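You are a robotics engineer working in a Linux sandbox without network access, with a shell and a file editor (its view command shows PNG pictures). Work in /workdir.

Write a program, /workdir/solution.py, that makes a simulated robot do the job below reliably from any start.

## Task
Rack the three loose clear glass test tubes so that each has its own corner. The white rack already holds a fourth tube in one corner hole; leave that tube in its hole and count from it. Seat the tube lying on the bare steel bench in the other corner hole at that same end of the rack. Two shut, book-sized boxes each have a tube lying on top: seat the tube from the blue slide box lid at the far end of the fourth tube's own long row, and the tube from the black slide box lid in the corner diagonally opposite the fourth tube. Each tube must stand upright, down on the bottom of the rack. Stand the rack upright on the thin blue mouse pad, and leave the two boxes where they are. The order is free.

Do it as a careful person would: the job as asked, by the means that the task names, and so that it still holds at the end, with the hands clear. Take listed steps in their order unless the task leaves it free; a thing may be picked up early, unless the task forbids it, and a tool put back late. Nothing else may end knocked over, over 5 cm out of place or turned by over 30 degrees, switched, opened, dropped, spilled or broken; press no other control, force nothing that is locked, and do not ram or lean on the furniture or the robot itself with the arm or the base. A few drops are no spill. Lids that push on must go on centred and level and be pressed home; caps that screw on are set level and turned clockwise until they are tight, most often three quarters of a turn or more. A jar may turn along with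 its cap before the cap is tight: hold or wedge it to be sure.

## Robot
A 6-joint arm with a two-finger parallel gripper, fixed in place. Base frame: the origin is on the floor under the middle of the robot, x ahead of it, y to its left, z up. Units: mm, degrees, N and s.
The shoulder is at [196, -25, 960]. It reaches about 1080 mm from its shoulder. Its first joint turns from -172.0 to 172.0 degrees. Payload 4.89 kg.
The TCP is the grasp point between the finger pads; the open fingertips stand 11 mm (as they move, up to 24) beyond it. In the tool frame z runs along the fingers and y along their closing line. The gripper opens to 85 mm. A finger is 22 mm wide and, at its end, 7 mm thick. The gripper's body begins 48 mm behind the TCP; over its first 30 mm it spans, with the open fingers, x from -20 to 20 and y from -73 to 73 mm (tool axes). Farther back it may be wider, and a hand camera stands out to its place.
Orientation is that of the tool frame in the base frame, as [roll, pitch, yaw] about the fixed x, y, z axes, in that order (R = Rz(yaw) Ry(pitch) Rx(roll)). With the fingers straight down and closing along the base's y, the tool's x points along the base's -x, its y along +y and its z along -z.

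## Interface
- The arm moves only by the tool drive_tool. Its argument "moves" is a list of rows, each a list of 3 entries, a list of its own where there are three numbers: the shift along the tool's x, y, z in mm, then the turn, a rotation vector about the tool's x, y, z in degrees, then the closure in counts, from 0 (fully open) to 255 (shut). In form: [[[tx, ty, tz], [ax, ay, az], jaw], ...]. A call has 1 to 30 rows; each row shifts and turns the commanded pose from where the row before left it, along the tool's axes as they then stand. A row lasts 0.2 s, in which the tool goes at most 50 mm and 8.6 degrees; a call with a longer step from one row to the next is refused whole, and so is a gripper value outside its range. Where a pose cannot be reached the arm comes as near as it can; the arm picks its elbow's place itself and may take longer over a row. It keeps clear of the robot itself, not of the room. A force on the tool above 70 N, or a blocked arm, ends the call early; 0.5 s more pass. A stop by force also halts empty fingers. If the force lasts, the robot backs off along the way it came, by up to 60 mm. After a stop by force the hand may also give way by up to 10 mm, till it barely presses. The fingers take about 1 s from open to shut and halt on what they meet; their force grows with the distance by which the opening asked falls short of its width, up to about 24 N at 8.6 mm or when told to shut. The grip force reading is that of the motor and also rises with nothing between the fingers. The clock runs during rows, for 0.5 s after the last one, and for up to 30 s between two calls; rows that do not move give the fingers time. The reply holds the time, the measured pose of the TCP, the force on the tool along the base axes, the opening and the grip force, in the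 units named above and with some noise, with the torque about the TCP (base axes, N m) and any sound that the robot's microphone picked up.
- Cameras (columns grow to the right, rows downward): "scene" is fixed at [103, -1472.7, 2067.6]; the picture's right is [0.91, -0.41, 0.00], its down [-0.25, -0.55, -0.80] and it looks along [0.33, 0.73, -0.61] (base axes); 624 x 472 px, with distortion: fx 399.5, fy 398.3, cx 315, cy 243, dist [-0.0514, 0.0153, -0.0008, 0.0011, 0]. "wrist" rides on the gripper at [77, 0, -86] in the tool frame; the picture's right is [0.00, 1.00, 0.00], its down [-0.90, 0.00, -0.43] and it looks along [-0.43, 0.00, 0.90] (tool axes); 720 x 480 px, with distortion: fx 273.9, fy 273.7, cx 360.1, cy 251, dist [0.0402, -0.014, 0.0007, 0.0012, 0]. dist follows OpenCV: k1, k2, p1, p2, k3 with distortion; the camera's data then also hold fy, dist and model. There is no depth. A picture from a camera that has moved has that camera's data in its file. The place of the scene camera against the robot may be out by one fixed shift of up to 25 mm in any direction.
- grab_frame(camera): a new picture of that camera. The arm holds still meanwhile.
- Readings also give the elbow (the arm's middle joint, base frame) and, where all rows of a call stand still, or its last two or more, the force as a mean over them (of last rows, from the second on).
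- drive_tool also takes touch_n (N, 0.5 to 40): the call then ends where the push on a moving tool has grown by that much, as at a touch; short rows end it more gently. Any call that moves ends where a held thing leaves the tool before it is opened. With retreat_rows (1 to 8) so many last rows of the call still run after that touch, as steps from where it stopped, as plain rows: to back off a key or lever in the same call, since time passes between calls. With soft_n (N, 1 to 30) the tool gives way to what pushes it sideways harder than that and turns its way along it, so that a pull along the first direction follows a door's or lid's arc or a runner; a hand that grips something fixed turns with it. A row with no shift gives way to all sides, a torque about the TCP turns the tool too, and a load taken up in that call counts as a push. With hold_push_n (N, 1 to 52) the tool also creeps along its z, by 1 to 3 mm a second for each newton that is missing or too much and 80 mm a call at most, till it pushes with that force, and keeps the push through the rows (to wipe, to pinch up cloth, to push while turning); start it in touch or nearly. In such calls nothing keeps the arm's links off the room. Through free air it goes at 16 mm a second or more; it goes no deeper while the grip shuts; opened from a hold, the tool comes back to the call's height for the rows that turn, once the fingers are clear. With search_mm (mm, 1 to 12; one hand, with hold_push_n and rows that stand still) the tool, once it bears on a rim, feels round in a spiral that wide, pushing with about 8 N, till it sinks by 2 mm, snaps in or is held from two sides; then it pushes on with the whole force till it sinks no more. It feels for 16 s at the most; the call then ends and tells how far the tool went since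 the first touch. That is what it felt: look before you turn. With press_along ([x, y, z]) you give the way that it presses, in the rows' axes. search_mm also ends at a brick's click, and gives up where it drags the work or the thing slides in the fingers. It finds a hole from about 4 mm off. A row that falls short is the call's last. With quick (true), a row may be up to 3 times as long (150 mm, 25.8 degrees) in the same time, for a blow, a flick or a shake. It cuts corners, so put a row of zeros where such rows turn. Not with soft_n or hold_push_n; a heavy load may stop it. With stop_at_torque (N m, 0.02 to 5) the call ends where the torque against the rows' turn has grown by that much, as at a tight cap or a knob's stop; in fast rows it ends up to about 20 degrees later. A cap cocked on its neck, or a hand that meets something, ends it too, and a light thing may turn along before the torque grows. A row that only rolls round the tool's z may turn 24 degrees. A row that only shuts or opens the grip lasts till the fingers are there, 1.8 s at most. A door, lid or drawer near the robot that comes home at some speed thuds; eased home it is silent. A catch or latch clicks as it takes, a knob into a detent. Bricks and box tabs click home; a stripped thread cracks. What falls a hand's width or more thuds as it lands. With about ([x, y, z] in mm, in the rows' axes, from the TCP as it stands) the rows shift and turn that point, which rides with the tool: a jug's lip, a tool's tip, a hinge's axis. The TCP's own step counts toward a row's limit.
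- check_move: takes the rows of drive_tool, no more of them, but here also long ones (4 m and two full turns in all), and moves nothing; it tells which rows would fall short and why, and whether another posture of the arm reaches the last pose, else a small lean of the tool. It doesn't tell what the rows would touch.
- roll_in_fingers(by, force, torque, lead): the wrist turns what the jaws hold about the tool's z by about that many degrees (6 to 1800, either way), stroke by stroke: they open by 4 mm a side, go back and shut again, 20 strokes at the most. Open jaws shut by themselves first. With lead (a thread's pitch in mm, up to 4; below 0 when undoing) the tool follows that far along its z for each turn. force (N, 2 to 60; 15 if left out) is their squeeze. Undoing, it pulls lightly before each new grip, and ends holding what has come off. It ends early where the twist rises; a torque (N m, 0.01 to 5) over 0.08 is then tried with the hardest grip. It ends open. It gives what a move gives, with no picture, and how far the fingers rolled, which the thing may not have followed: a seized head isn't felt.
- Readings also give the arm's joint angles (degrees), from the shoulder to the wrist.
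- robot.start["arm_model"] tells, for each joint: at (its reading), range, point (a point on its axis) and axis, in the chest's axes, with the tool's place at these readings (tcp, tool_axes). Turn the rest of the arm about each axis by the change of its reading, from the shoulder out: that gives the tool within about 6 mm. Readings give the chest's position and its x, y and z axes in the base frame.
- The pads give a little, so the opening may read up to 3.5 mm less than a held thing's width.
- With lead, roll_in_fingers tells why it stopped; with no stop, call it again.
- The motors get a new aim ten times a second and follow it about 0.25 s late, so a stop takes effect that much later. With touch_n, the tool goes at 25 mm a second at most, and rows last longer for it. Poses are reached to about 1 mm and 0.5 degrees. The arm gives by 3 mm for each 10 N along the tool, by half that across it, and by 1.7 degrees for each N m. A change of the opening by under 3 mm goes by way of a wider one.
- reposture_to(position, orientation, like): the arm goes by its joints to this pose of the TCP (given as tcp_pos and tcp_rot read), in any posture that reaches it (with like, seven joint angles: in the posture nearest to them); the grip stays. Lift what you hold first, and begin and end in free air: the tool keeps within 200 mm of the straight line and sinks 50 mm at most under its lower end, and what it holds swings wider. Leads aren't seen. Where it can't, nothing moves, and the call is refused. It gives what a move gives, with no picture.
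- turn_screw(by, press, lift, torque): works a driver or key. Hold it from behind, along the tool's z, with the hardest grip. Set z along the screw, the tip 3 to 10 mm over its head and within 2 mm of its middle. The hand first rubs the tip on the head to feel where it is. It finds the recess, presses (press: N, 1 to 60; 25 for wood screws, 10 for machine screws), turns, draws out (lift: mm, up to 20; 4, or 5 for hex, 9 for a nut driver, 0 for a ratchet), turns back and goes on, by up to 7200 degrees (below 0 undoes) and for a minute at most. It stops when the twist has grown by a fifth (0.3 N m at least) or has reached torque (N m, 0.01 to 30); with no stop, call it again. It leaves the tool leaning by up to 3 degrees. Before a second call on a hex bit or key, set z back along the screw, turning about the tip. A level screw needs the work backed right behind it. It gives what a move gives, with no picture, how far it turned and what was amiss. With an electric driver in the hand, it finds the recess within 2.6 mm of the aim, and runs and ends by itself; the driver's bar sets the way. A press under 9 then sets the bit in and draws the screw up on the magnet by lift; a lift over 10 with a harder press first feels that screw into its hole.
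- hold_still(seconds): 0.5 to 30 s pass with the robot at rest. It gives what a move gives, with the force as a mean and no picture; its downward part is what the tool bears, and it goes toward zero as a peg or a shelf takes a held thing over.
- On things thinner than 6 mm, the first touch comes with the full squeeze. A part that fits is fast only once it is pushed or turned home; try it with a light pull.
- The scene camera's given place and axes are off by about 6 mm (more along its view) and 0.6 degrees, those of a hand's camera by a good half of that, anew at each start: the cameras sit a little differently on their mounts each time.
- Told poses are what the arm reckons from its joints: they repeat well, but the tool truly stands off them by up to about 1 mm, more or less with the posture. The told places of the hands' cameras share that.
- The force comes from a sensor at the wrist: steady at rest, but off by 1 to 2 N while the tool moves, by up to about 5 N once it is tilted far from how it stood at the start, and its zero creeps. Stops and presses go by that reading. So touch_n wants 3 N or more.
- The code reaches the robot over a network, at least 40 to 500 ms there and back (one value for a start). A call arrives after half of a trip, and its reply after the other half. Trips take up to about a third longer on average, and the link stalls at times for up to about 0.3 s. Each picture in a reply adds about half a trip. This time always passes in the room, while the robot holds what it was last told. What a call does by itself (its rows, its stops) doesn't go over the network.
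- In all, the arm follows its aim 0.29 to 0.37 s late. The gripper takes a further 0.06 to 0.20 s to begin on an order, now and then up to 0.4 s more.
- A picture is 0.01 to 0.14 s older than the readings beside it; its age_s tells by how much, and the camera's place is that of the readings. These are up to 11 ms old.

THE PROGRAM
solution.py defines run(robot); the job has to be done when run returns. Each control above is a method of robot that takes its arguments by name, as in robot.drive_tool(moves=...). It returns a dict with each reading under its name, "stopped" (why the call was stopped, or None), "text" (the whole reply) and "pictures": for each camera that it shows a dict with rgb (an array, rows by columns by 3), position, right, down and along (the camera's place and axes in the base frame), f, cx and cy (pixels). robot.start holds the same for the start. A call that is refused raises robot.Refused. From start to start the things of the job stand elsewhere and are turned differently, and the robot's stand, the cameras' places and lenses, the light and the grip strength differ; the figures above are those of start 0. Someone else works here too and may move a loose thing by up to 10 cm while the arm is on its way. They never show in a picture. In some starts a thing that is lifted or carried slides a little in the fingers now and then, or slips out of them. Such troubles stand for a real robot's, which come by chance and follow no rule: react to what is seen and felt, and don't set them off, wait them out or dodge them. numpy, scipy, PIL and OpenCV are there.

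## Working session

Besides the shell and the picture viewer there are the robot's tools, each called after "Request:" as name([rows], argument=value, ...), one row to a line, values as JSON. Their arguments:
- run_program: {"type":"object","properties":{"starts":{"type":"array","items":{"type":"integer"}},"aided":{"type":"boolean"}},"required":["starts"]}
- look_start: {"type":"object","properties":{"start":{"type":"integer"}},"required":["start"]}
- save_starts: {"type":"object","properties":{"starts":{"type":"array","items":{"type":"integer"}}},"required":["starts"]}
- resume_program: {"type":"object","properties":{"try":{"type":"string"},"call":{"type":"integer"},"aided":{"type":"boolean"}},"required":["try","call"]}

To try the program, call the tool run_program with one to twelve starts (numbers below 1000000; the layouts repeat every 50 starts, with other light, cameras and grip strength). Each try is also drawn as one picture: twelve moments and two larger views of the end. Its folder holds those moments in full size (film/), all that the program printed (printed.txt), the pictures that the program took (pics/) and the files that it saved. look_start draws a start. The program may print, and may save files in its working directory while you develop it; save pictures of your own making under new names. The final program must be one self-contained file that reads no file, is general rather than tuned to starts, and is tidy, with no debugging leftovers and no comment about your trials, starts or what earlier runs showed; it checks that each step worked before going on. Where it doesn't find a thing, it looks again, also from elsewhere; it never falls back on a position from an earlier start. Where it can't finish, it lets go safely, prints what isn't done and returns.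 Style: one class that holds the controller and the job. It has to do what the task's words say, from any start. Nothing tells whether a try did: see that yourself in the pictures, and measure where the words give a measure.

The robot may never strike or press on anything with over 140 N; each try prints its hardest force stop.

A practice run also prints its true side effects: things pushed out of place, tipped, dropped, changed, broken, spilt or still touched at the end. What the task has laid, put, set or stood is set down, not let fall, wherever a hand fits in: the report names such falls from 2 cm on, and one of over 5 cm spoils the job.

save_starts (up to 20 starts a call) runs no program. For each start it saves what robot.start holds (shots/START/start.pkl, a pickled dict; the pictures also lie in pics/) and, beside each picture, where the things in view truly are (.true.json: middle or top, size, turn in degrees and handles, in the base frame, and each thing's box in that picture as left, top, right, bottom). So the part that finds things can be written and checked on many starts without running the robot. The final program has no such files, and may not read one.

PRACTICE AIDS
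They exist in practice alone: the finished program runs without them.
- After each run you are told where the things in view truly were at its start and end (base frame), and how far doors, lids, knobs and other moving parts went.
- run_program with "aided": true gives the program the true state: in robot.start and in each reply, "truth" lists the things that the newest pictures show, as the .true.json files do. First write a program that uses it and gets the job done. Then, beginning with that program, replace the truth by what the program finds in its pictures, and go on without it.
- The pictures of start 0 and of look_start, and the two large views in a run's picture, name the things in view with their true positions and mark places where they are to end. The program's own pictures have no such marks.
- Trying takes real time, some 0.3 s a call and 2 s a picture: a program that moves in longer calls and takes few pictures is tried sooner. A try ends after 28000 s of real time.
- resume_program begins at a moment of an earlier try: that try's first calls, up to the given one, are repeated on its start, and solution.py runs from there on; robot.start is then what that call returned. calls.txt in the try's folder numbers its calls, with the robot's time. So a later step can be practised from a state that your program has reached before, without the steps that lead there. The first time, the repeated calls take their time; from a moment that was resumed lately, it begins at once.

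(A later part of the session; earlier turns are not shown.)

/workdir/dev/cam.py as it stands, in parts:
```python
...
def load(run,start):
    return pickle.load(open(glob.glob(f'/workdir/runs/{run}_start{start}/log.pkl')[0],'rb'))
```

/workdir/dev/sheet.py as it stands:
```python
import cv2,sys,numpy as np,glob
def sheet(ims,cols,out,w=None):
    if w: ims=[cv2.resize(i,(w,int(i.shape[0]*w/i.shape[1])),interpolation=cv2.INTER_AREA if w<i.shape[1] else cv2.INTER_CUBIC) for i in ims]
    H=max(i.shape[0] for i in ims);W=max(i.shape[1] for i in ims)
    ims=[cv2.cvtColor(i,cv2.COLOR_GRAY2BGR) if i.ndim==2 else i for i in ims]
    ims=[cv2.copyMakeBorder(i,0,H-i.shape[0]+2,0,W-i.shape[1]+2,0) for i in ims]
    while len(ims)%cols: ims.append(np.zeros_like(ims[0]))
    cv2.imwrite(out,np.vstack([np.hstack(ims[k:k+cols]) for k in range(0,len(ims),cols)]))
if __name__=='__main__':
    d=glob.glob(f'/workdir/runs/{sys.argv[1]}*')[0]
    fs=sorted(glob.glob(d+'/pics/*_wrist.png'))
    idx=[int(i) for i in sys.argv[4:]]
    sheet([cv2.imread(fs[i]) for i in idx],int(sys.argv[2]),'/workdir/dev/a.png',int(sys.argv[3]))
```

View /workdir/dev/a.png

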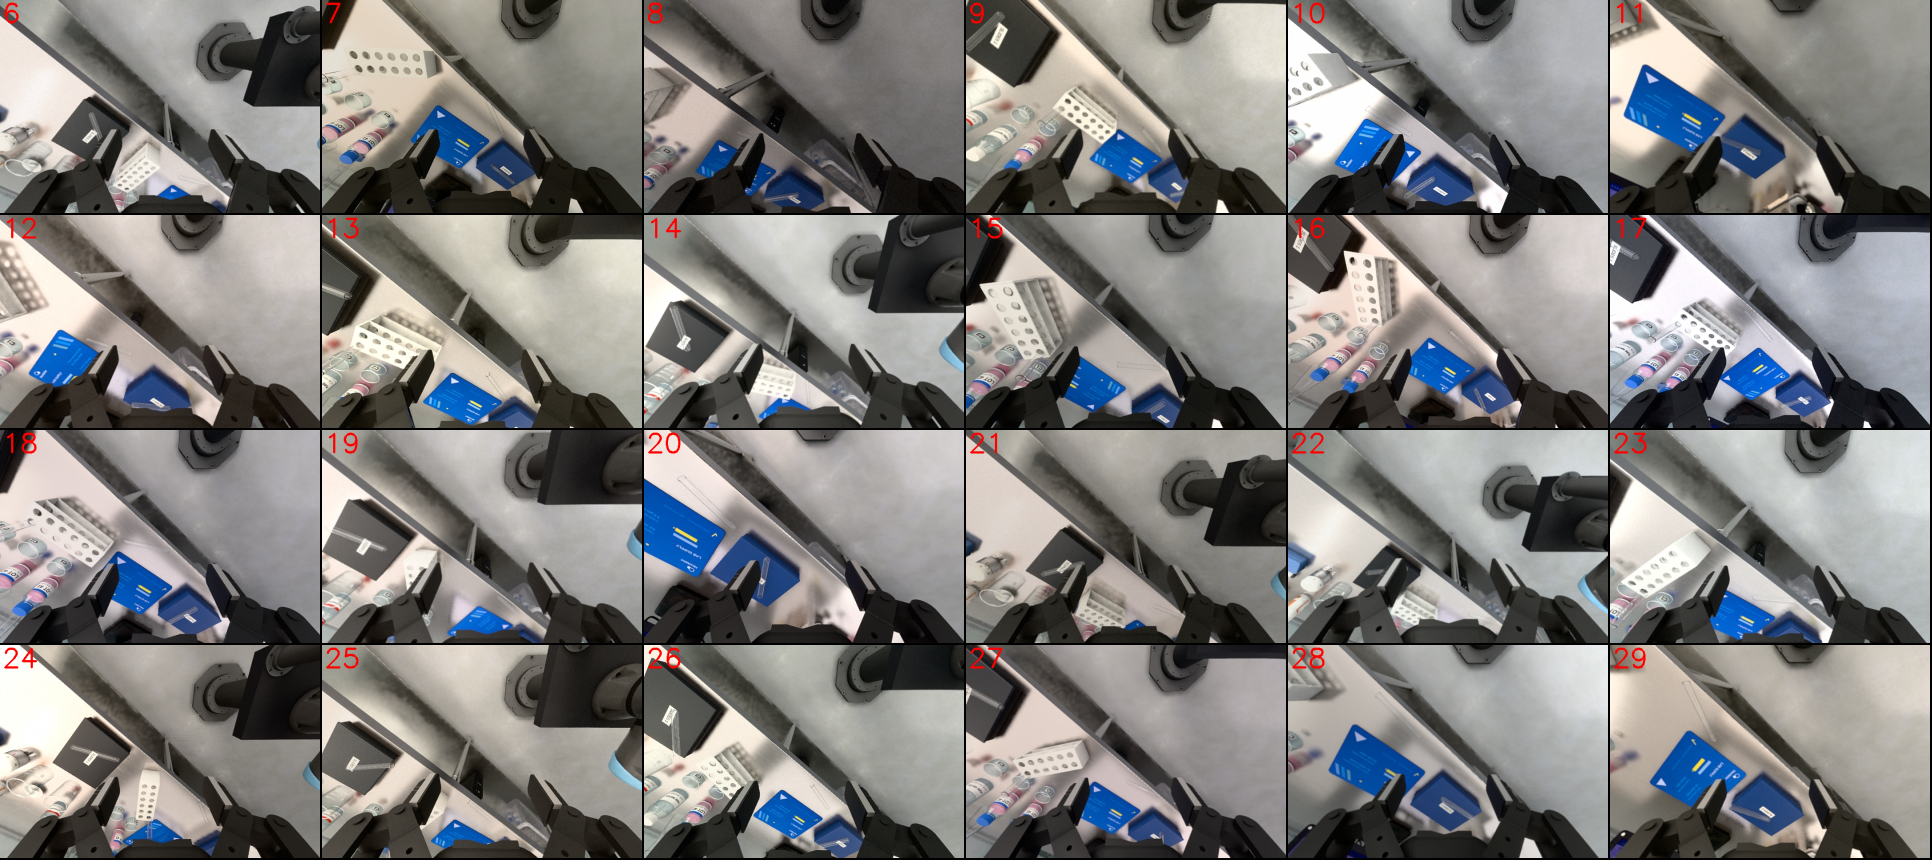

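Request:
run_program(starts=[3,8,10,11,12,15,17,24], aided=true)

```text
start 3: the program ran to its end; ended at 138 s after 90 calls; force stops 0; side effects: none; picture: runs/007_start3/film.png
truly, at the start (base frame, mm): test tube middle [542.0, -377.0, 858.0], turned -121.0 degrees; rack top [386.0, -684.0, 854.0], turned 93.0 degrees; tube stand middle [1534.0, 41.0, 1210.0], turned -139.0 degrees; test tube middle [827.0, -284.0, 893.0], turned -168.0 degrees; rack top [409.0, -532.0, 854.0], turned 93.0 degrees; test tube middle [284.0, -783.0, 893.0], turned 143.0 degrees; rack top [377.0, -534.0, 854.0], turned 93.0 degrees; test tube rack middle [398.0, -608.0, 887.0], turned 93.0 degrees; mouse pad middle [699.0, -477.0, 851.0], turned -130.0 degrees; test tube middle [423.0, -686.0, 929.0], turned -19.0 degrees
truly, at the end (base frame, mm): test tube middle [542.0, -377.0, 858.0], turned -121.0 degrees; rack top [386.0, -684.0, 854.0], turned 93.0 degrees; tube stand middle [1534.0, 41.0, 1210.0], turned -139.0 degrees; test tube middle [827.0, -284.0, 893.0], turned -168.0 degrees; rack top [409.0, -532.0, 854.0], turned 93.0 degrees; test tube middle [284.0, -783.0, 893.0], turned 143.0 degrees; rack top [377.0, -534.0, 854.0], turned 93.0 degrees; test tube rack middle [398.0, -608.0, 887.0], turned 93.0 degrees; mouse pad middle [699.0, -477.0, 851.0], turned -130.0 degrees; slide box lid middle [234.0, -799.0, 881.0], turned -45.0 degrees; slide box middle [234.0, -799.0, 864.0], turned -45.0 degrees; test tube middle [423.0, -686.0, 929.0], turned -19.0 degrees; small beaker middle [378.0, -923.0, 898.0], turned -141.0 degrees; sample cup middle [463.0, -831.0, 868.0], turned -144.0 degrees; small beaker middle [308.0, -1008.0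, 898.0], turned -127.0 degrees; dial middle [244.0, -1071.0, 898.0], turned to 0.0 degrees (shut 0.0, open 355.0)
truly, parts that move: monitor power button slides from 0 (shut) to 1 (open) mm: -0 at the start, -0 to -0 on the way, -0 at the end; monitor screen turns from -5 (shut) to 21 (open) degrees: 9 at the start, 9 to 9 on the way, 9 at the end; monitor dimmer button slides from 0 (shut) to 1 (open) mm: -0 at the start, -0 to -0 on the way, -0 at the end; monitor brighter button slides from 0 (shut) to 1 (open) mm: -0 at the start, -0 to -0 on the way, -0 at the end; monitor menu button slides from 0 (shut) to 1 (open) mm: -0 at the start, -0 to -0 on the way, -0 at the end; monitor auto adjust button slides from 0 (shut) to 1 (open) mm: -0 at the start, -0 to -0 on the way, -0 at the end; dial turns from 0 (shut) to 355 (open) degrees: 0 at the start, 0 to 0 on the way, 0 at the end

start 8: the program ran to its end; ended at 141 s after 90 calls; force stops 0; side effects: none; picture: runs/007_start8/film.png
truly, at the start (base frame, mm): test tube middle [603.0, -358.0, 858.0], turned -116.0 degrees; tube stand middle [1557.0, 92.0, 1210.0], turned -123.0 degrees; test tube middle [875.0, -293.0, 893.0], turned -77.0 degrees; rack top [411.0, -595.0, 854.0], turned 132.0 degrees; test tube middle [346.0, -827.0, 892.0], turned 165.0 degrees; rack top [388.0, -616.0, 854.0], turned 132.0 degrees; test tube rack middle [450.0, -662.0, 887.0], turned 132.0 degrees; mouse pad middle [770.0, -477.0, 851.0], turned -130.0 degrees
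truly, at the end (base frame, mm): test tube middle [603.0, -358.0, 858.0], turned -116.0 degrees; tube stand middle [1557.0, 92.0, 1210.0], turned -123.0 degrees; test tube middle [875.0, -293.0, 893.0], turned -77.0 degrees; rack top [411.0, -595.0, 854.0], turned 132.0 degrees; test tube middle [346.0, -827.0, 892.0], turned 165.0 degrees; rack top [388.0, -616.0, 854.0], turned 132.0 degrees; test tube rack middle [450.0, -662.0, 887.0], turned 132.0 degrees; mouse pad middle [770.0, -477.0, 851.0], turned -130.0 degrees; slide box lid middle [304.0, -799.0, 881.0], turned -45.0 degrees; slide box middle [304.0, -799.0, 864.0], turned -45.0 degrees; small beaker middle [449.0, -923.0, 898.0], turned -141.0 degrees; small beaker middle [378.0, -1008.0, 898.0], turned -127.0 degrees; test tube middle [518.0, -706.0, 929.0], turned 20.0 degrees; dial middle [315.0, -1071.0, 898.0], turned to 0.0 degrees (shut 0.0, open 355.0); lab timer middle [315.0, -1071.0, 867.0], turned -130.0 degrees; sample cup middle [534.0, -831.0, 868.0], turned -144.0 degrees
truly, parts that move: monitor dimmer button slides from 0 (shut) to 1 (open) mm: -0 at the start, -0 to -0 on the way, -0 at the end; monitor power button slides from 0 (shut) to 1 (open) mm: -0 at the start, -0 to -0 on the way, -0 at the end; monitor screen turns from -5 (shut) to 21 (open) degrees: 9 at the start, 9 to 9 on the way, 9 at the end; monitor menu button slides from 0 (shut) to 1 (open) mm: -0 at the start, -0 to -0 on the way, -0 at the end; monitor auto adjust button slides from 0 (shut) to 1 (open) mm: -0 at the start, -0 to -0 on the way, -0 at the end; monitor brighter button slides from 0 (shut) to 1 (open) mm: -0 at the start, -0 to -0 on the way, -0 at the end; dial turns from 0 (shut) to 355 (open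) degrees: 0 at the start, 0 to 0 on the way, 0 at the end

start 10: the program ran to its end; ended at 119 s after 90 calls; force stops 0; side effects: none; picture: runs/007_start10/film.png
truly, at the start (base frame, mm): test tube middle [510.0, -423.0, 858.0], turned -131.0 degrees; rack top [395.0, -667.0, 854.0], turned 111.0 degrees; tube stand middle [1387.0, 96.0, 1210.0], turned -144.0 degrees; test tube middle [765.0, -352.0, 893.0], turned -48.0 degrees; rack top [371.0, -515.0, 854.0], turned 111.0 degrees; test tube middle [197.0, -861.0, 893.0], turned -75.0 degrees; rack top [341.0, -526.0, 854.0], turned 111.0 degrees; test tube rack middle [383.0, -591.0, 887.0], turned 111.0 degrees; mouse pad middle [662.0, -503.0, 851.0], turned 139.0 degrees; test tube middle [431.0, -657.0, 929.0], turned -1.0 degrees
truly, at the end (base frame, mm): test tube middle [510.0, -423.0, 858.0], turned -131.0 degrees; rack top [395.0, -667.0, 854.0], turned 111.0 degrees; tube stand middle [1387.0, 96.0, 1210.0], turned -144.0 degrees; test tube middle [765.0, -352.0, 893.0], turned -48.0 degrees; rack top [371.0, -515.0, 854.0], turned 111.0 degrees; test tube middle [197.0, -861.0, 893.0], turned -75.0 degrees; rack top [341.0, -526.0, 854.0], turned 111.0 degrees; test tube rack middle [383.0, -591.0, 887.0], turned 111.0 degrees; mouse pad middle [662.0, -503.0, 851.0], turned 139.0 degrees; slide box lid middle [198.0, -834.0, 881.0], turned -45.0 degrees; slide box middle [198.0, -834.0, 864.0], turned -45.0 degrees; small beaker middle [272.0, -1043.0, 898.0], turned -127.0 degrees; small beaker middle [343.0, -958.0, 898.0], turned -141.0 degrees; dial middle [209.0, -1107.0, 898.0], turned to 0.0 degrees (shut 0.0, open 355.0); lab timer middle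 [209.0, -1107.0, 867.0], turned -130.0 degrees; sample cup middle [428.0, -866.0, 868.0], turned -144.0 degrees
truly, parts that move: monitor screen turns from -5 (shut) to 21 (open) degrees: 9 at the start, 9 to 9 on the way, 9 at the end; monitor brighter button slides from 0 (shut) to 1 (open) mm: -0 at the start, -0 to -0 on the way, -0 at the end; monitor dimmer button slides from 0 (shut) to 1 (open) mm: -0 at the start, -0 to -0 on the way, -0 at the end; monitor power button slides from 0 (shut) to 1 (open) mm: -0 at the start, -0 to -0 on the way, -0 at the end; dial turns from 0 (shut) to 355 (open) degrees: 0 at the start, 0 to 0 on the way, 0 at the end

start 11: the program ran to its end; ended at 123 s after 90 calls; force stops 0; side effects: none; picture: runs/007_start11/film.png
truly, at the start (base frame, mm): test tube middle [571.0, -295.0, 858.0], turned 50.0 degrees; rack top [446.0, -659.0, 854.0], turned 106.0 degrees; tube stand middle [1539.0, 65.0, 1210.0], turned -124.0 degrees; test tube middle [789.0, -269.0, 892.0], turned 65.0 degrees; rack top [436.0, -506.0, 854.0], turned 106.0 degrees; test tube middle [265.0, -831.0, 892.0], turned 130.0 degrees; rack top [406.0, -514.0, 854.0], turned 106.0 degrees; test tube rack middle [441.0, -583.0, 887.0], turned 106.0 degrees; mouse pad middle [699.0, -477.0, 851.0], turned -130.0 degrees; slide box lid middle [834.0, -240.0, 881.0], turned -135.0 degrees; slide box middle [834.0, -240.0, 864.0], turned -135.0 degrees
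truly, at the end (base frame, mm): test tube middle [571.0, -295.0, 858.0], turned 50.0 degrees; rack top [446.0, -659.0, 854.0], turned 106.0 degrees; tube stand middle [1539.0, 65.0, 1210.0], turned -124.0 degrees; test tube middle [789.0, -269.0, 892.0], turned 65.0 degrees; rack top [436.0, -506.0, 854.0], turned 106.0 degrees; test tube middle [265.0, -831.0, 892.0], turned 130.0 degrees; rack top [406.0, -514.0, 854.0], turned 106.0 degrees; test tube rack middle [441.0, -583.0, 887.0], turned 106.0 degrees; mouse pad middle [699.0, -477.0, 851.0], turned -130.0 degrees; slide box lid middle [234.0, -799.0, 881.0], turned -45.0 degrees; slide box middle [234.0, -799.0, 864.0], turned -45.0 degrees; small beaker middle [378.0, -923.0, 898.0], turned -141.0 degrees; small beaker middle [308.0, -1008.0, 898.0], turned -127.0 degrees; sample cup middle [463.0, -831.0, 868.0], turned -144.0 degrees; test tube middle [483.0, -653.0, 929.0], turned -6.0 degrees; dial middle [244.0, -1071.0, 898.0], turned to 0.0 degrees (shut 0.0, open 355.0)
truly, parts that move: monitor menu button slides from 0 (shut) to 1 (open) mm: -0 at the start, -0 to -0 on the way, -0 at the end; monitor power button slides from 0 (shut) to 1 (open) mm: -0 at the start, -0 to -0 on the way, -0 at the end; monitor screen turns from -5 (shut) to 21 (open) degrees: 9 at the start, 9 to 9 on the way, 9 at the end; monitor brighter button slides from 0 (shut) to 1 (open) mm: -0 at the start, -0 to -0 on the way, -0 at the end; monitor dimmer button slides from 0 (shut) to 1 (open) mm: -0 at the start, -0 to -0 on the way, -0 at the end; monitor auto adjust button slides from 0 (shut) to 1 (open) mm: -0 at the start, -0 to -0 on the way, -0 at the end; lift clamp knob turns from 0 (shut) to 90 (open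) degrees: 0 at the start, 0 to 0 on the way, 0 at the end; dial turns from 0 (shut) to 355 (open) degrees: 0 at the start, 0 to 0 on the way, 0 at the end

start 12: the program ran to its end; ended at 155 s after 87 calls; force stops 0; side effects: none; picture: runs/007_start12/film.png
truly, at the start (base frame, mm): test tube middle [594.0, -393.0, 858.0], turned -113.0 degrees; rack top [474.0, -659.0, 854.0], turned -169.0 degrees; tube stand middle [1351.0, 134.0, 1210.0], turned -147.0 degrees; test tube middle [846.0, -266.0, 893.0], turned 81.0 degrees; test tube middle [275.0, -800.0, 893.0], turned 131.0 degrees; test tube rack middle [397.0, -658.0, 887.0], turned -169.0 degrees; mouse pad middle [697.0, -547.0, 851.0], turned 137.0 degrees; test tube middle [470.0, -622.0, 929.0], turned 79.0 degrees
truly, at the end (base frame, mm): test tube middle [594.0, -393.0, 858.0], turned -113.0 degrees; rack top [474.0, -659.0, 854.0], turned -169.0 degrees; tube stand middle [1351.0, 134.0, 1210.0], turned -147.0 degrees; test tube middle [846.0, -266.0, 893.0], turned 81.0 degrees; rack top [320.0, -657.0, 854.0], turned -169.0 degrees; test tube middle [275.0, -800.0, 893.0], turned 131.0 degrees; rack top [326.0, -689.0, 854.0], turned -169.0 degrees; test tube rack middle [397.0, -658.0, 887.0], turned -169.0 degrees; mouse pad middle [697.0, -547.0, 851.0], turned 137.0 degrees; slide box lid middle [234.0, -799.0, 881.0], turned -45.0 degrees; slide box middle [234.0, -799.0, 864.0], turned -45.0 degrees; small beaker middle [378.0, -923.0, 898.0], turned -141.0 degrees; small beaker middle [308.0, -1008.0, 898.0], turned -127.0 degrees; sample cup middle [463.0, -831.0, 868.0], turned -144.0 degrees; dial middle [244.0, -1071.0, 898.0], turned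 to 0.0 degrees (shut 0.0, open 355.0); test tube middle [470.0, -622.0, 929.0], turned 79.0 degrees
truly, parts that move: monitor screen turns from -5 (shut) to 21 (open) degrees: 9 at the start, 9 to 9 on the way, 9 at the end; monitor dimmer button slides from 0 (shut) to 1 (open) mm: -0 at the start, -0 to -0 on the way, -0 at the end; monitor power button slides from 0 (shut) to 1 (open) mm: -0 at the start, -0 to -0 on the way, -0 at the end; monitor menu button slides from 0 (shut) to 1 (open) mm: -0 at the start, -0 to -0 on the way, -0 at the end; monitor auto adjust button slides from 0 (shut) to 1 (open) mm: -0 at the start, -0 to -0 on the way, -0 at the end; monitor brighter button slides from 0 (shut) to 1 (open) mm: -0 at the start, -0 to -0 on the way, -0 at the end; dial turns from 0 (shut) to 355 (open) degrees: 0 at the start, 0 to 0 on the way, 0 at the end
no ik [ 271.20181596 -868.44894239  960.00131247]

start 15: the program ran to its end; ended at 161 s after 90 calls; force stops 0; side effects: none; picture: runs/007_start15/film.png
truly, at the start (base frame, mm): test tube middle [649.0, -349.0, 858.0], turned -97.0 degrees; rack top [539.0, -646.0, 854.0], turned -173.0 degrees; tube stand middle [1578.0, 80.0, 1210.0], turned -119.0 degrees; test tube middle [846.0, -303.0, 893.0], turned 139.0 degrees; rack top [385.0, -631.0, 854.0], turned -173.0 degrees; test tube middle [283.0, -751.0, 893.0], turned -171.0 degrees; rack top [389.0, -663.0, 854.0], turned -173.0 degrees; test tube rack middle [462.0, -638.0, 887.0], turned -173.0 degrees; mouse pad middle [755.0, -556.0, 851.0], turned 45.0 degrees; test tube middle [538.0, -608.0, 929.0], turned 75.0 degrees
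truly, at the end (base frame, mm): test tube middle [649.0, -349.0, 858.0], turned -97.0 degrees; rack top [539.0, -646.0, 854.0], turned -173.0 degrees; tube stand middle [1578.0, 80.0, 1210.0], turned -119.0 degrees; test tube middle [846.0, -303.0, 893.0], turned 139.0 degrees; rack top [385.0, -631.0, 854.0], turned -173.0 degrees; test tube middle [283.0, -751.0, 893.0], turned -171.0 degrees; rack top [389.0, -663.0, 854.0], turned -173.0 degrees; test tube rack middle [462.0, -638.0, 887.0], turned -173.0 degrees; mouse pad middle [755.0, -556.0, 851.0], turned 45.0 degrees; slide box lid middle [304.0, -799.0, 881.0], turned -45.0 degrees; slide box middle [304.0, -799.0, 864.0], turned -45.0 degrees; small beaker middle [378.0, -1008.0, 898.0], turned -127.0 degrees; small beaker middle [449.0, -923.0, 898.0], turned -141.0 degrees; sample cup middle [534.0, -831.0, 868.0], turned -144.0 degrees; test tube middle [538.0, -608.0, 929.0], turned 75.0 degrees; sample cup middle [587.0, -756.0, 868.0], turned -121.0 degrees
truly, parts that move: monitor power button slides from 0 (shut) to 1 (open) mm: -0 at the start, -0 to -0 on the way, -0 at the end; monitor menu button slides from 0 (shut) to 1 (open) mm: -0 at the start, -0 to -0 on the way, -0 at the end; monitor auto adjust button slides from 0 (shut) to 1 (open) mm: -0 at the start, -0 to -0 on the way, -0 at the end; monitor dimmer button slides from 0 (shut) to 1 (open) mm: -0 at the start, -0 to -0 on the way, -0 at the end; monitor brighter button slides from 0 (shut) to 1 (open) mm: -0 at the start, -0 to -0 on the way, -0 at the end; monitor screen turns from -5 (shut) to 21 (open) degrees: 9 at the start, 9 to 9 on the way, 9 at the end; dial turns from 0 (shut) to 355 (open) degrees: 0 at the start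, 0 to 0 on the way, 0 at the end

start 17: the program ran to its end; ended at 133 s after 90 calls; force stops 0; side effects: none; picture: runs/007_start17/film.png
truly, at the start (base frame, mm): test tube middle [458.0, -508.0, 858.0], turned 37.0 degrees; rack top [395.0, -714.0, 854.0], turned 45.0 degrees; tube stand middle [1540.0, -21.0, 1210.0], turned -147.0 degrees; test tube middle [833.0, -349.0, 893.0], turned -64.0 degrees; test tube middle [203.0, -869.0, 892.0], turned 57.0 degrees; rack top [502.0, -607.0, 854.0], turned 45.0 degrees; test tube rack middle [460.0, -672.0, 887.0], turned 45.0 degrees; mouse pad middle [717.0, -539.0, 851.0], turned -49.0 degrees; test tube middle [419.0, -742.0, 929.0], turned -67.0 degrees
truly, at the end (base frame, mm): test tube middle [458.0, -508.0, 858.0], turned 37.0 degrees; rack top [395.0, -714.0, 854.0], turned 45.0 degrees; tube stand middle [1540.0, -21.0, 1210.0], turned -147.0 degrees; test tube middle [203.0, -869.0, 892.0], turned 57.0 degrees; rack top [502.0, -607.0, 854.0], turned 45.0 degrees; test tube rack middle [460.0, -672.0, 887.0], turned 45.0 degrees; mouse pad middle [717.0, -539.0, 851.0], turned -49.0 degrees; slide box lid middle [234.0, -870.0, 881.0], turned -45.0 degrees; slide box middle [234.0, -870.0, 864.0], turned -45.0 degrees; small beaker middle [378.0, -993.0, 898.0], turned -141.0 degrees; small beaker middle [308.0, -1078.0, 898.0], turned -127.0 degrees; dial middle [244.0, -1142.0, 898.0], turned to 0.0 degrees (shut 0.0, open 355.0); lab timer middle [244.0, -1142.0, 867.0], turned -130.0 degrees; bottle cap middle [481.0, -1075.0, 957.0], turned -129.0 degrees; bottle cap middle [545.0, -997.0, 972.0], turned -139.0 degrees; pure water bottle middle [545.0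, -997.0, 914.0], turned -139.0 degrees
truly, parts that move: monitor brighter button slides from 0 (shut) to 1 (open) mm: -0 at the start, -0 to -0 on the way, -0 at the end; monitor dimmer button slides from 0 (shut) to 1 (open) mm: -0 at the start, -0 to -0 on the way, -0 at the end; monitor power button slides from 0 (shut) to 1 (open) mm: -0 at the start, -0 to -0 on the way, -0 at the end; monitor screen turns from -5 (shut) to 21 (open) degrees: 9 at the start, 9 to 9 on the way, 9 at the end; monitor menu button slides from 0 (shut) to 1 (open) mm: -0 at the start, -0 to -0 on the way, -0 at the end; monitor auto adjust button slides from 0 (shut) to 1 (open) mm: -0 at the start, -0 to -0 on the way, -0 at the end; dial turns from 0 (shut) to 355 (open) degrees: 0 at the start, 0 to 0 on the way, 0 at the end

start 24: the program ran to its end; ended at 120 s after 90 calls; force stops 0; side effects: none; picture: runs/007_start24/film.png
truly, at the start (base frame, mm): test tube middle [490.0, -332.0, 858.0], turned -157.0 degrees; rack top [436.0, -606.0, 854.0], turned 171.0 degrees; tube stand middle [1281.0, 253.0, 1210.0], turned -118.0 degrees; test tube middle [796.0, -179.0, 893.0], turned 106.0 degrees; rack top [292.0, -551.0, 854.0], turned 171.0 degrees; test tube middle [178.0, -737.0, 893.0], turned -109.0 degrees; rack top [287.0, -582.0, 854.0], turned 171.0 degrees; test tube rack middle [364.0, -578.0, 887.0], turned 171.0 degrees; mouse pad middle [709.0, -571.0, 851.0], turned 133.0 degrees; slide box lid middle [198.0, -764.0, 881.0], turned -45.0 degrees; slide box middle [198.0, -764.0, 864.0], turned -45.0 degrees; test tube middle [445.0, -570.0, 929.0], turned 59.0 degrees
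truly, at the end (base frame, mm): test tube middle [490.0, -332.0, 858.0], turned -157.0 degrees; rack top [436.0, -606.0, 854.0], turned 171.0 degrees; tube stand middle [1281.0, 253.0, 1210.0], turned -118.0 degrees; test tube middle [796.0, -179.0, 893.0], turned 106.0 degrees; test tube middle [178.0, -737.0, 893.0], turned -109.0 degrees; rack top [287.0, -582.0, 854.0], turned 171.0 degrees; test tube rack middle [364.0, -578.0, 887.0], turned 171.0 degrees; mouse pad middle [709.0, -571.0, 851.0], turned 133.0 degrees; slide box lid middle [198.0, -764.0, 881.0], turned -45.0 degrees; slide box middle [198.0, -764.0, 864.0], turned -45.0 degrees; small beaker middle [272.0, -972.0, 898.0], turned -127.0 degrees; dial middle [209.0, -1036.0, 898.0], turned to 0.0 degrees (shut 0.0, open 355.0); small beaker middle [343.0, -887.0, 898.0], turned -141.0 degrees; lab timer middle [209.0, -1036.0, 867.0], turned -130.0 degrees; foam sponge middle [120.0, -1110.0, 866.0]; sample cup middle [428.0, -795.0, 868.0], turned -144.0 degrees
truly, parts that move: monitor dimmer button slides from 0 (shut) to 1 (open) mm: -0 at the start, -0 to -0 on the way, -0 at the end; monitor auto adjust button slides from 0 (shut) to 1 (open) mm: -0 at the start, -0 to -0 on the way, -0 at the end; monitor menu button slides from 0 (shut) to 1 (open) mm: -0 at the start, -0 to -0 on the way, -0 at the end; monitor power button slides from 0 (shut) to 1 (open) mm: -0 at the start, -0 to -0 on the way, -0 at the end; monitor screen turns from -5 (shut) to 21 (open) degrees: 9 at the start, 9 to 9 on the way, 9 at the end; monitor brighter button slides from 0 (shut) to 1 (open) mm: -0 at the start, -0 to -0 on the way, -0 at the end; lift clamp knob turns from 0 (shut) to 90 (open) degrees: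 0 at the start, 0 to 0 on the way, 0 at the end; sample lift slides from 0 (shut) to 35 (open) mm: -0 at the start, -0 to -0 on the way, -0 at the end
```

```bash
mkdir -p /workdir/src; cd /workdir/src; cat > 00_head.py <<'E'
"""Stand the rack on the mouse pad, then seat the three loose test tubes in its free corners.

All lengths are mm and all angles degrees, in the robot's base frame unless a name says otherwise.
"""
from types import SimpleNamespace as Record

import cv2
import numpy as np
from scipy.optimize import least_squares, minimize
from scipy.spatial.transform import Rotation

UP = np.array([0.0, 0.0, 1.0])
CAMERA = np.array([77.0, 0.0, -86.0])       # wrist camera, tool frame
OPEN = 85.0                                 # widest opening of the gripper

BENCH_HEIGHT = 850.0
PAD = (256.0, 214.0, 3.0)
BOX = (212.0, 167.0, 34.0)
RACK = (192.0, 68.0, 75.0)
RACK_FLOOR = 3.5                            # what a seated tube stands on, over the rack's foot
HOLES = np.array([(30.3 * i, 16.1 * j) for i in np.arange(-2.5, 3) for j in (-1, 1)])
HOLE_RADIUS = 9.25
TUBE_HALF = 75.0
TUBE_RADIUS = 8.0


def heading(angle):
    """Level unit vector at this azimuth."""
    return np.array([np.cos(np.radians(angle)), np.sin(np.radians(angle)), 0.0])


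def azimuth(vector):
    return np.degrees(np.arctan2(vector[1], vector[0]))


def wrap(angle):
    return (angle + 180.0) % 360.0 - 180.0


def level(point, z):
    """The point moved to height z."""
    return np.array([point[0], point[1], z], float)


def yawed(angle):
    """Axes of a level frame that is turned by this angle."""
    return np.column_stack([heading(angle), heading(angle + 90), UP])


def hand(angle, tilt):
    """Tool axes with the camera side at this azimuth and the fingers tilted from plumb towards it."""
    cos, sin = np.cos(np.radians(tilt)), np.sin(np.radians(tilt))
    x, z = cos * heading(angle) + sin * UP, sin * heading(angle) - cos * UP
    return np.column_stack([x, np.cross(z, x), z])


def fingertip(opening):
    """How far the fingertips stand beyond the TCP at this opening."""
    return np.sqrt(57.15 ** 2 - (opening / 2 - 5.3) ** 2) - 32.7


def blur(image, sigma):
    return cv2.GaussianBlur(image, (0, 0), sigma)


def sample(image, where):
    """Values of an image at an array of (column, row) places; 0 outside it."""
    flat = where.reshape(-1, where.shape[-2], 2).astype(np.float32)
    values = cv2.remap(image, flat, None, cv2.INTER_LINEAR)
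    return values.reshape(where.shape[:-1] + image.shape[2:])


E
cat > 20_cam.py <<'E'
    # ------------------------------------------------------------------ camera

    def make_view(self, picture, opening):
        """A wrist picture with its geometry and a mask of the pixels that the hand leaves free."""
        rgb = picture["rgb"].astype(np.float32)
        view = Record(
            rgb=rgb, grey=rgb @ np.float32([0.25, 0.55, 0.2]),
            told_eye=np.array(picture["position"], float),
            told_axes=np.array([picture["right"], picture["down"], picture["along"]], float),
            focal=np.array([picture["f"], picture.get("fy", picture["f"])]),
            centre=np.array([picture["cx"], picture["cy"]]),
            dist=np.array(picture.get("dist", np.zeros(5)), float))
        to_camera = np.array([[0, 1, 0], [-0.904, 0, -0.428], [-0.428, 0, 0.904]])
        half, tip = opening / 2, fingertip(opening)
        parts = [[(x, y, z) for x in (-30, 36) for y in (-45, 45) for z in (-70, -45)]]
        for side in (-1, 1):
            parts.append([(x, side * y, z) for x in (-13, 13) for y in (half - 1.5, half + 13)
                          for z in (tip + 3, tip - 42)])
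            parts.append([(x, side * y, z) for x in (-21, 21) for y, z in
                          ((half + 1, tip - 36), (half + 28, tip - 42), (76, -58), (76, -75), (6, -70))])
        hidden = np.zeros(rgb.shape[:2], np.uint8)
        for part in parts:
            seen = (np.array(part) - CAMERA) @ to_camera.T
            pixels = seen[:, :2] / seen[:, 2:] * view.focal + view.centre
            cv2.fillConvexPoly(hidden, cv2.convexHull(np.int32(pixels)), 1)
        hidden[[0, -1]] = hidden[:, [0, -1]] = 1
        view.free = 1 - cv2.dilate(hidden, np.ones((11, 11), np.uint8)).astype(np.float32)
        return view

    def camera(self, view, mount=None):
        """Place and axes of the camera, corrected for how it sits on its mount."""
        mount = self.mount if mount is None else mount
        turn = cv2.Rodrigues(np.radians(mount[3:6]))[0]
        return view.told_eye + mount[:3] @ view.told_axes, turn @ view.told_axes

    def project(self, view, points):
        eye, axes = self.camera(view)
        seen = (points - eye) @ axes.T
        depth = np.maximum(seen[..., 2], 1e-3)
        x, y = np.clip(seen[..., 0] / depth, -9, 9), np.clip(seen[..., 1] / depth, -9, 9)
        r2 = np.minimum(x * x + y * y, 3.0)
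        k1, k2, p1, p2, k3 = view.dist
        gain = 1 + r2 * (k1 + r2 * (k2 + r2 * k3))
        bent = np.stack([x * gain + 2 * p1 * x * y + p2 * (r2 + 2 * x * x),
                         y * gain + 2 * p2 * x * y + p1 * (r2 + 2 * y * y)], -1)
        return bent * view.focal + view.centre

    def meet_plane(self, view, pixels, z, mount=None):
        """Where the rays through these pixels meet the level plane at height z."""
        eye, axes = self.camera(view, mount)
        ideal = cv2.undistortPoints(((pixels - view.centre) / view.focal).reshape(-1, 1, 2),
                                    np.eye(3), view.dist)[:, 0]
        rays = np.c_[ideal, np.ones(len(ideal))] @ axes
        return eye + rays * ((z - eye[2]) / rays[:, 2:])

    @staticmethod
    def grid(centre, yaw, half_x, half_y, step):
        """Points of a level map; its columns run along yaw and its rows to the left of that."""
        x = np.arange(-round(half_x / step), round(half_x / step) + 1) * step
        y = np.arange(-round(half_y / step), round(half_y / step) + 1) * step
        return centre + x[None, :, None] * heading(yaw) + y[:, None, None] * heading(yaw + 90)

    def flatten(self, view, points, colour=False):
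        """The picture laid onto a map, and where on the map it is valid."""
        pixels = self.project(view, points).astype(np.float32)
        image = cv2.remap(view.rgb if colour else view.grey, pixels, None, cv2.INTER_CUBIC,
                          borderMode=cv2.BORDER_REPLICATE)
        return image, cv2.remap(view.free, pixels, None, cv2.INTER_NEAREST)

    def fit_mount(self, views, pad):
        """Fit the camera's mount and the pad's height to its print, seen from several sides.

        Returns the six mount corrections, the height, and the rms misfit (None without a fit).
        """
        step, patch, reach = 0.6, 18, 24
        points = self.grid(level(pad.at, self.bench + PAD[2]), pad.yaw, 160, 140, step)
        maps = [self.flatten(view, points) for view in views]
        maps = [(blur(image, 1.2), valid) for image, valid in maps]
        first, valid = maps[0]
        inside = cv2.erode(valid, np.ones((2 * patch + 1,) * 2)) * self.covers(pad, points, -12)
        corners = cv2.goodFeaturesToTrack(first, 80, 0.02, 16, mask=np.uint8(inside), blockSize=9)
        if corners is None:
            return None
        pixels = np.full((len(views), len(corners), 2), np.nan)
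        for n, (col, row) in enumerate(np.int32(corners[:, 0])):
            template = first[row - patch:row + patch + 1, col - patch:col + patch + 1]
            size = patch + reach
            for k, (image, valid) in enumerate(maps):
                window = image[max(row - size, 0):row + size + 1, max(col - size, 0):col + size + 1]
                if window.shape != (2 * size + 1,) * 2:
                    continue
                match = cv2.matchTemplate(window, template, cv2.TM_CCOEFF_NORMED)
                r, c = np.unravel_index(match.argmax(), match.shape)
                place = np.array([col + c - reach, row + r - reach])
                free = valid[place[1] - patch:place[1] + patch, place[0] - patch:place[0] + patch]
                if match[r, c] < 0.85 or min(r, c) == 0 or max(r, c) == 2 * reach or not free.all():
                    continue
                fine = [(a - b) / (2 * (a + b) - 4 * match[r, c] - 1e-6) for a, b in
                        (match[r, [c - 1, c + 1]], match[[r - 1, r + 1], c])]
                point = points[0, 0] + yawed(pad.yaw)[:, :2] @ (place + fine) * step
                pixels[k, n] = self.project(views[k], point)
        found = ~np.isnan(pixels[..., 0])
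        shared = found.sum(0) >= 3
        pixels, found = pixels[:, shared], found[:, shared]
        if shared.sum() < 8 or (found.sum(1) >= 4).sum() < 4:
            return None
        pixels[~found] = views[0].centre

        def misfit(guess):
            hits = np.array([self.meet_plane(view, where, guess[6], guess)[:, :2]
                             for view, where in zip(views, pixels)])
            middle = (hits * found[..., None]).sum(0) / found.sum(0)[:, None]
            prior = (guess - np.r_[np.zeros(6), BENCH_HEIGHT + PAD[2]]) * [0.2, 0.2, 0.2, 2, 2, 2, 1]
            return np.r_[(hits - middle)[found].ravel(), prior]

        fit = least_squares(misfit, np.r_[self.mount, self.bench + PAD[2]], loss="soft_l1", f_scale=0.6)
        return fit.x[:6], fit.x[6], 1.5 * np.median(np.abs(fit.fun[:-7]))

    @staticmethod
    def covers(thing, points, margin=0.0):
        """Which points lie over the thing's footprint, grown by the margin."""
        local = np.abs((points - thing.at) @ yawed(thing.yaw))
        return (local[..., 0] < thing.size[0] / 2 + margin) & (local[..., 1] < thing.size[1] / 2 + margin)

E
cat > ../dev/off.py <<'E'
import glob,pickle,sys,time,json
import numpy as np,cv2
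from sheet import sheet
src=open('/workdir/src/00_head.py').read()+'class Job:\n'+''.join(open(f).read() for f in sorted(glob.glob('/workdir/src/[23]*.py')))
exec(compile(src,'job','exec'))
RUNS=[('006',0),('006',1),('006',5)]+[('007',s) for s in (3,8,10,11,12,15,17,24)]
def job(run,s,cal=True):
    j=Job();j.mount=np.zeros(6);j.bench=850.;j.base=np.array([60.,0,0])
    L=pickle.load(open(f'/workdir/runs/{run}_start{s}/log.pkl','rb'))
    V={}
    for l in L: V.setdefault(l['tag'],[]).append(j.make_view(l['pic'],l['w']))
    T={}
    for l in L:
        for t in l['truth']:
            if 'centre' not in t: continue
            n=t['name'];c=t['centre']
            if n=='test tube': n='fourth' if t['tilt']>45 else 'bench' if c[2]<870 else 'blue' if c[0]>600 else 'black'
            if n=='slide box lid': n='bluebox' if c[0]>600 else 'blackbox'
            T[n]=Record(at=np.array(c),yaw=t['yaw'],size=t['size'])
    T['pad']=T['mouse pad'];T['rack']=T['test tube rack']
    if cal:
        for _ in range(2): m,z,r=j.fit_mount(V['pad'],T['pad']);j.mount=m;j.bench=z-3
    return j,V,T
E
cd ../dev; python3 - <<'E'
from off import *
np.set_printoptions(precision=2,suppress=True,linewidth=150)
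for run,s in RUNS+[('006',3)]:
    j,V,T=job(run,s,False);t=time.time()
    for _ in range(2):
        m,z,r=j.fit_mount(V['pad'],T['pad']);j.mount=m;j.bench=z-3
    print(s,m,round(z,2),round(r,2),round(time.time()-t,2))
L=pickle.load(open('../runs/005_start2/log.pkl','rb'))
ims=[]
for l,w in zip([L[3],L[-4],L[-2]],(85,45,18)):
    v=j.make_view(l['pic'],w);im=v.rgb[:,:,::-1].astype(np.uint8).copy()
    cv2.drawContours(im,cv2.findContours(np.uint8(v.free),cv2.RETR_LIST,1)[0],-1,(0,255,0),1);ims.append(im[220:])
sheet(ims,3,'a.png',560)
E
```

```text
Traceback (most recent call last):
  File "<stdin>", line 4, in <module>
  File "/workdir/dev/off.py", line 19, in job
    T[n]=Record(at=np.array(c),yaw=t['yaw'],size=t['size'])
                                   ~^^^^^^^
KeyError: 'yaw'
```

View /workdir/dev/a.png

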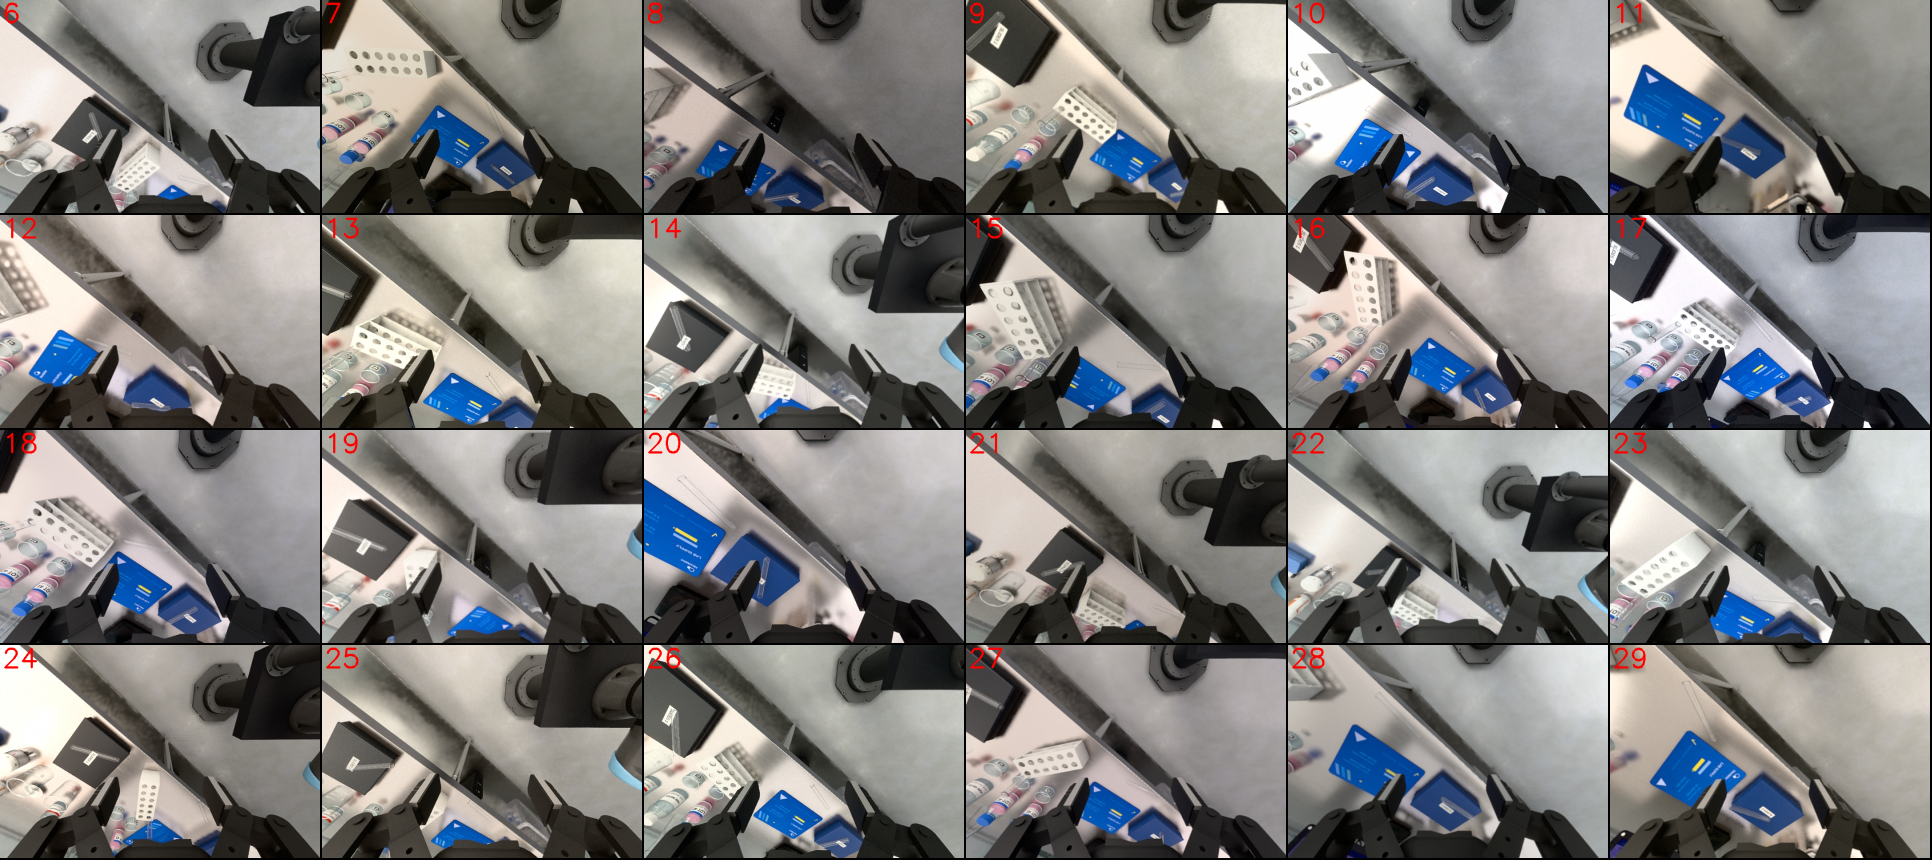

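```bash
cd /workdir/dev; sed -i "s/if 'centre' not in t: continue/if 'centre' not in t or 'yaw' not in t: continue/" off.py; rm a.png; python3 - <<'E'
from off import *
np.set_printoptions(precision=2,suppress=True,linewidth=150)
for run,s in RUNS+[('006',3)]:
    j,V,T=job(run,s,False);t=time.time()
    for _ in range(2):
        m,z,r=j.fit_mount(V['pad'],T['pad']);j.mount=m;j.bench=z-3
    print(s,m,round(z,2),round(r,2),round(time.time()-t,2))
L=pickle.load(open('../runs/005_start2/log.pkl','rb'))
ims=[]
for l,w in zip([L[3],L[-4],L[-2]],(85,45,18)):
    v=j.make_view(l['pic'],w);im=v.rgb[:,:,::-1].astype(np.uint8).copy()
    cv2.drawContours(im,cv2.findContours(np.uint8(v.free),cv2.RETR_LIST,1)[0],-1,(0,255,0),1);ims.append(im[220:])
sheet(ims,3,'a.png',560)
E
```

```text
0 [-1.27 -4.35 27.59  0.41  0.05 -0.04] 852.24 0.16 0.4
1 [-3.7   0.38 -2.14  0.35  0.13 -0.03] 852.69 0.11 0.25
5 [-1.86 -3.86  8.71  0.37  0.27  0.09] 852.23 0.14 0.27
3 [-5.33 -0.24 -3.43 -0.45  0.01 -0.22] 852.96 0.14 0.25
8 [-5.12  0.73  2.15 -0.03 -0.15 -0.07] 853.03 0.12 0.27
10 [ 1.17 -1.7  -0.24 -0.15  0.05  0.28] 853.18 0.17 0.31
11 [ 1.37  0.23  4.56 -0.09  0.1  -0.37] 851.97 0.1 0.35
12 [-0.67  1.78  0.17 -0.2  -0.16  0.  ] 852.71 0.09 0.31
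15 [ 3.38  0.22  1.93  0.24 -0.17  0.13] 852.28 0.09 0.26
17 [ 1.3  -0.06 -0.93  0.36 -0.15 -0.25] 853.36 0.13 0.23
24 [-0.79 -0.77 -1.36  0.2  -0.04 -0.3 ] 852.96 0.1 0.32
3 [-5.04  1.14 -9.99 -0.47  0.12 -0.21] 852.95 0.2 0.33
```

View /workdir/dev/a.png

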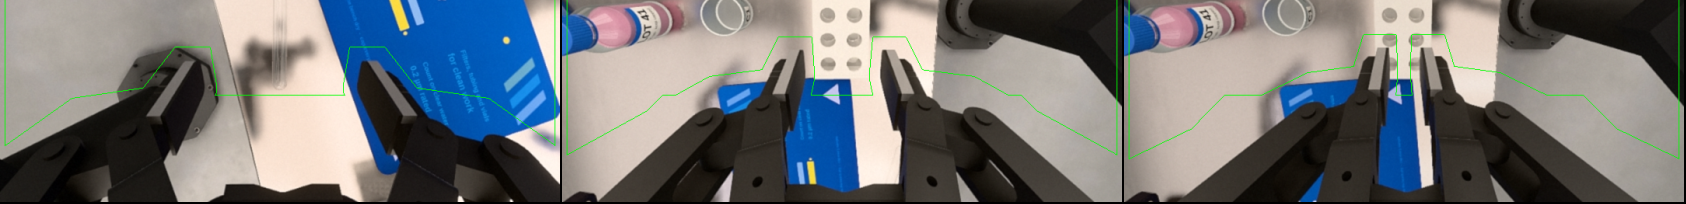

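```bash
cd /workdir/dev; sed -i "s/for x in (-30, 36) for y in (-45, 45) for z in (-70, -45)/for x in (-20, 31) for y in (-40, 40) for z in (-75, -60)/" ../src/20_cam.py; sed -i "s/j.fit_mount(V\['pad'\],T\['pad'\])/j.fit_mount(V['pad']+V['survey']+V.get('low',[]),T['pad'])/" off.py; python3 - <<'E'
from off import *
np.set_printoptions(precision=2,suppress=True,linewidth=150)
for run,s in RUNS+[('006',3)]:
  o=[]
  for extra in (['survey'],['survey','low']):
    j,V,T=job(run,s,False);t=time.time()
    for _ in range(2):
        m,z,r=j.fit_mount(V['pad']+sum([V.get(e,[]) for e in extra],[]),T['pad']);j.mount=m;j.bench=z-3
    o+=[m,round(z,2),round(r,2)]
  print(s,*o)
E
```

```text
0 [-3.44  1.29 -3.8   0.46 -0.32 -0.32] 852.32 0.29 [-3.44  1.29 -3.8   0.46 -0.32 -0.32] 852.32 0.29
1 [-3.51  0.61 -2.34  0.31  0.15  0.02] 852.68 0.13 [-3.51  0.61 -2.34  0.31  0.15  0.02] 852.68 0.13
5 [-2.   -2.51  3.4   0.29  0.23  0.1 ] 852.24 0.21 [-2.   -2.51  3.4   0.29  0.23  0.1 ] 852.24 0.21
3 [-5.34  0.15 -7.59 -0.38 -0.02 -0.01] 853.05 0.17 [-5.3   0.52 -7.51 -0.44 -0.02  0.  ] 853.34 0.23
8 [-5.   -0.17  5.68  0.02 -0.16 -0.01] 853.1 0.15 [-4.96  0.09  5.64 -0.02 -0.15  0.01] 853.34 0.2
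10 [ 1.47 -1.57 -0.48 -0.18  0.14  0.1 ] 853.09 0.19 [ 1.5  -1.45 -0.48 -0.2   0.14  0.13] 853.15 0.22
11 [ 0.6  -1.19 10.99 -0.05 -0.09 -0.2 ] 852.07 0.16 [ 0.63 -1.22 11.16 -0.05 -0.08 -0.2 ] 851.98 0.18
12 [-0.95  1.74 -1.21 -0.13 -0.23  0.07] 852.82 0.16 [-0.94  2.06 -1.32 -0.18 -0.23  0.05] 853.09 0.23
15 [ 3.27  0.1   1.01  0.3  -0.18  0.05] 852.34 0.13 [ 3.38  0.18  1.08  0.28 -0.17  0.08] 852.34 0.18
17 [ 1.63 -0.2   1.21  0.31 -0.09 -0.22] 853.34 0.15 [ 1.63 -0.15  1.26  0.3  -0.09 -0.22] 853.47 0.2
24 [-0.37 -0.26 -2.95  0.16  0.03 -0.2 ] 852.94 0.13 [-0.37 -0.11 -3.1   0.14  0.03 -0.21] 853.09 0.18
3 [-5.28  0.66 -7.25 -0.47  0.02 -0.03] 852.96 0.23 [-5.28  0.66 -7.25 -0.47  0.02 -0.03] 852.96 0.23
```

```bash
cd /workdir/dev; python3 - <<'E'
s=open('off.py').read()
s=s.replace("    if cal:","    T['bluebox']=Record(at=T['blackbox'].at+[600.3,559.3,0],yaw=45,size=BOX)\n    if cal:")
open('off.py','w').write(s)
E
python3 - <<'E'
from off import *
np.set_printoptions(precision=2,suppress=True,linewidth=200)
ims=[]
for run,s in RUNS:
    j,V,T=job(run,s,False);o=[]
    for n,z in (('pad',853),('bluebox',884),('blackbox',884)):
        P=j.grid(level(T[n].at,z),T[n].yaw,95,72,2);c=[]
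        for v in V['survey']:
            im,ok=j.flatten(v,P,True)
            if ok.mean()>.8: c.append(np.median(im[ok>0],0).astype(int))
        o.append(' '.join(','.join(map(str,k)) for k in c))
    print(s,' | '.join(o))
    if s in (3,8,17):
        P=j.grid(np.array([530,-530,853.]),45,750,300,2.5)
        for v in V['survey'][1:3]+V['low'][1:2]:
            im,ok=j.flatten(v,P,True);ims.append(np.uint8(np.clip(im*ok[...,None],0,255))[:,:,::-1])
sheet(ims,3,'a.png')
E
```

```text
0 0,76,159 0,71,150 0,71,152 | 40,60,102 31,57,104 | 66,63,60 62,59,57
1 0,71,149 0,71,148 1,73,151 | 37,61,101 34,59,102 | 71,70,64 70,69,64
5 0,79,163 0,82,169 0,81,168 | 35,63,113 29,61,112 | 72,70,60 77,74,64
3 0,95,203 0,94,200 0,96,206 | 66,90,145 42,78,142 | 70,69,68 82,80,79
8 0,67,146 0,56,125 0,64,139 | 21,40,79 15,43,87 | 58,54,52
10 0,90,194 0,88,189 1,85,185 | 38,66,122 30,62,120 | 98,99,97 98,99,97
11 0,76,157 0,77,160 0,75,156 | 31,57,102 22,52,98 | 87,83,76 85,80,74
12 0,93,194 0,96,200 1,93,194 | 47,75,133 36,68,127 | 89,82,78 106,98,92
15 0,73,156 0,71,153 0,69,149 | 41,64,109 29,57,104 | 47,48,47
17 0,88,198 0,84,190 0,85,193 | 45,73,135 35,68,134 | 67,70,78 68,70,78
24 0,76,159 0,79,165 1,87,179 | 46,65,107 35,62,111 | 85,79,73 89,83,78
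```

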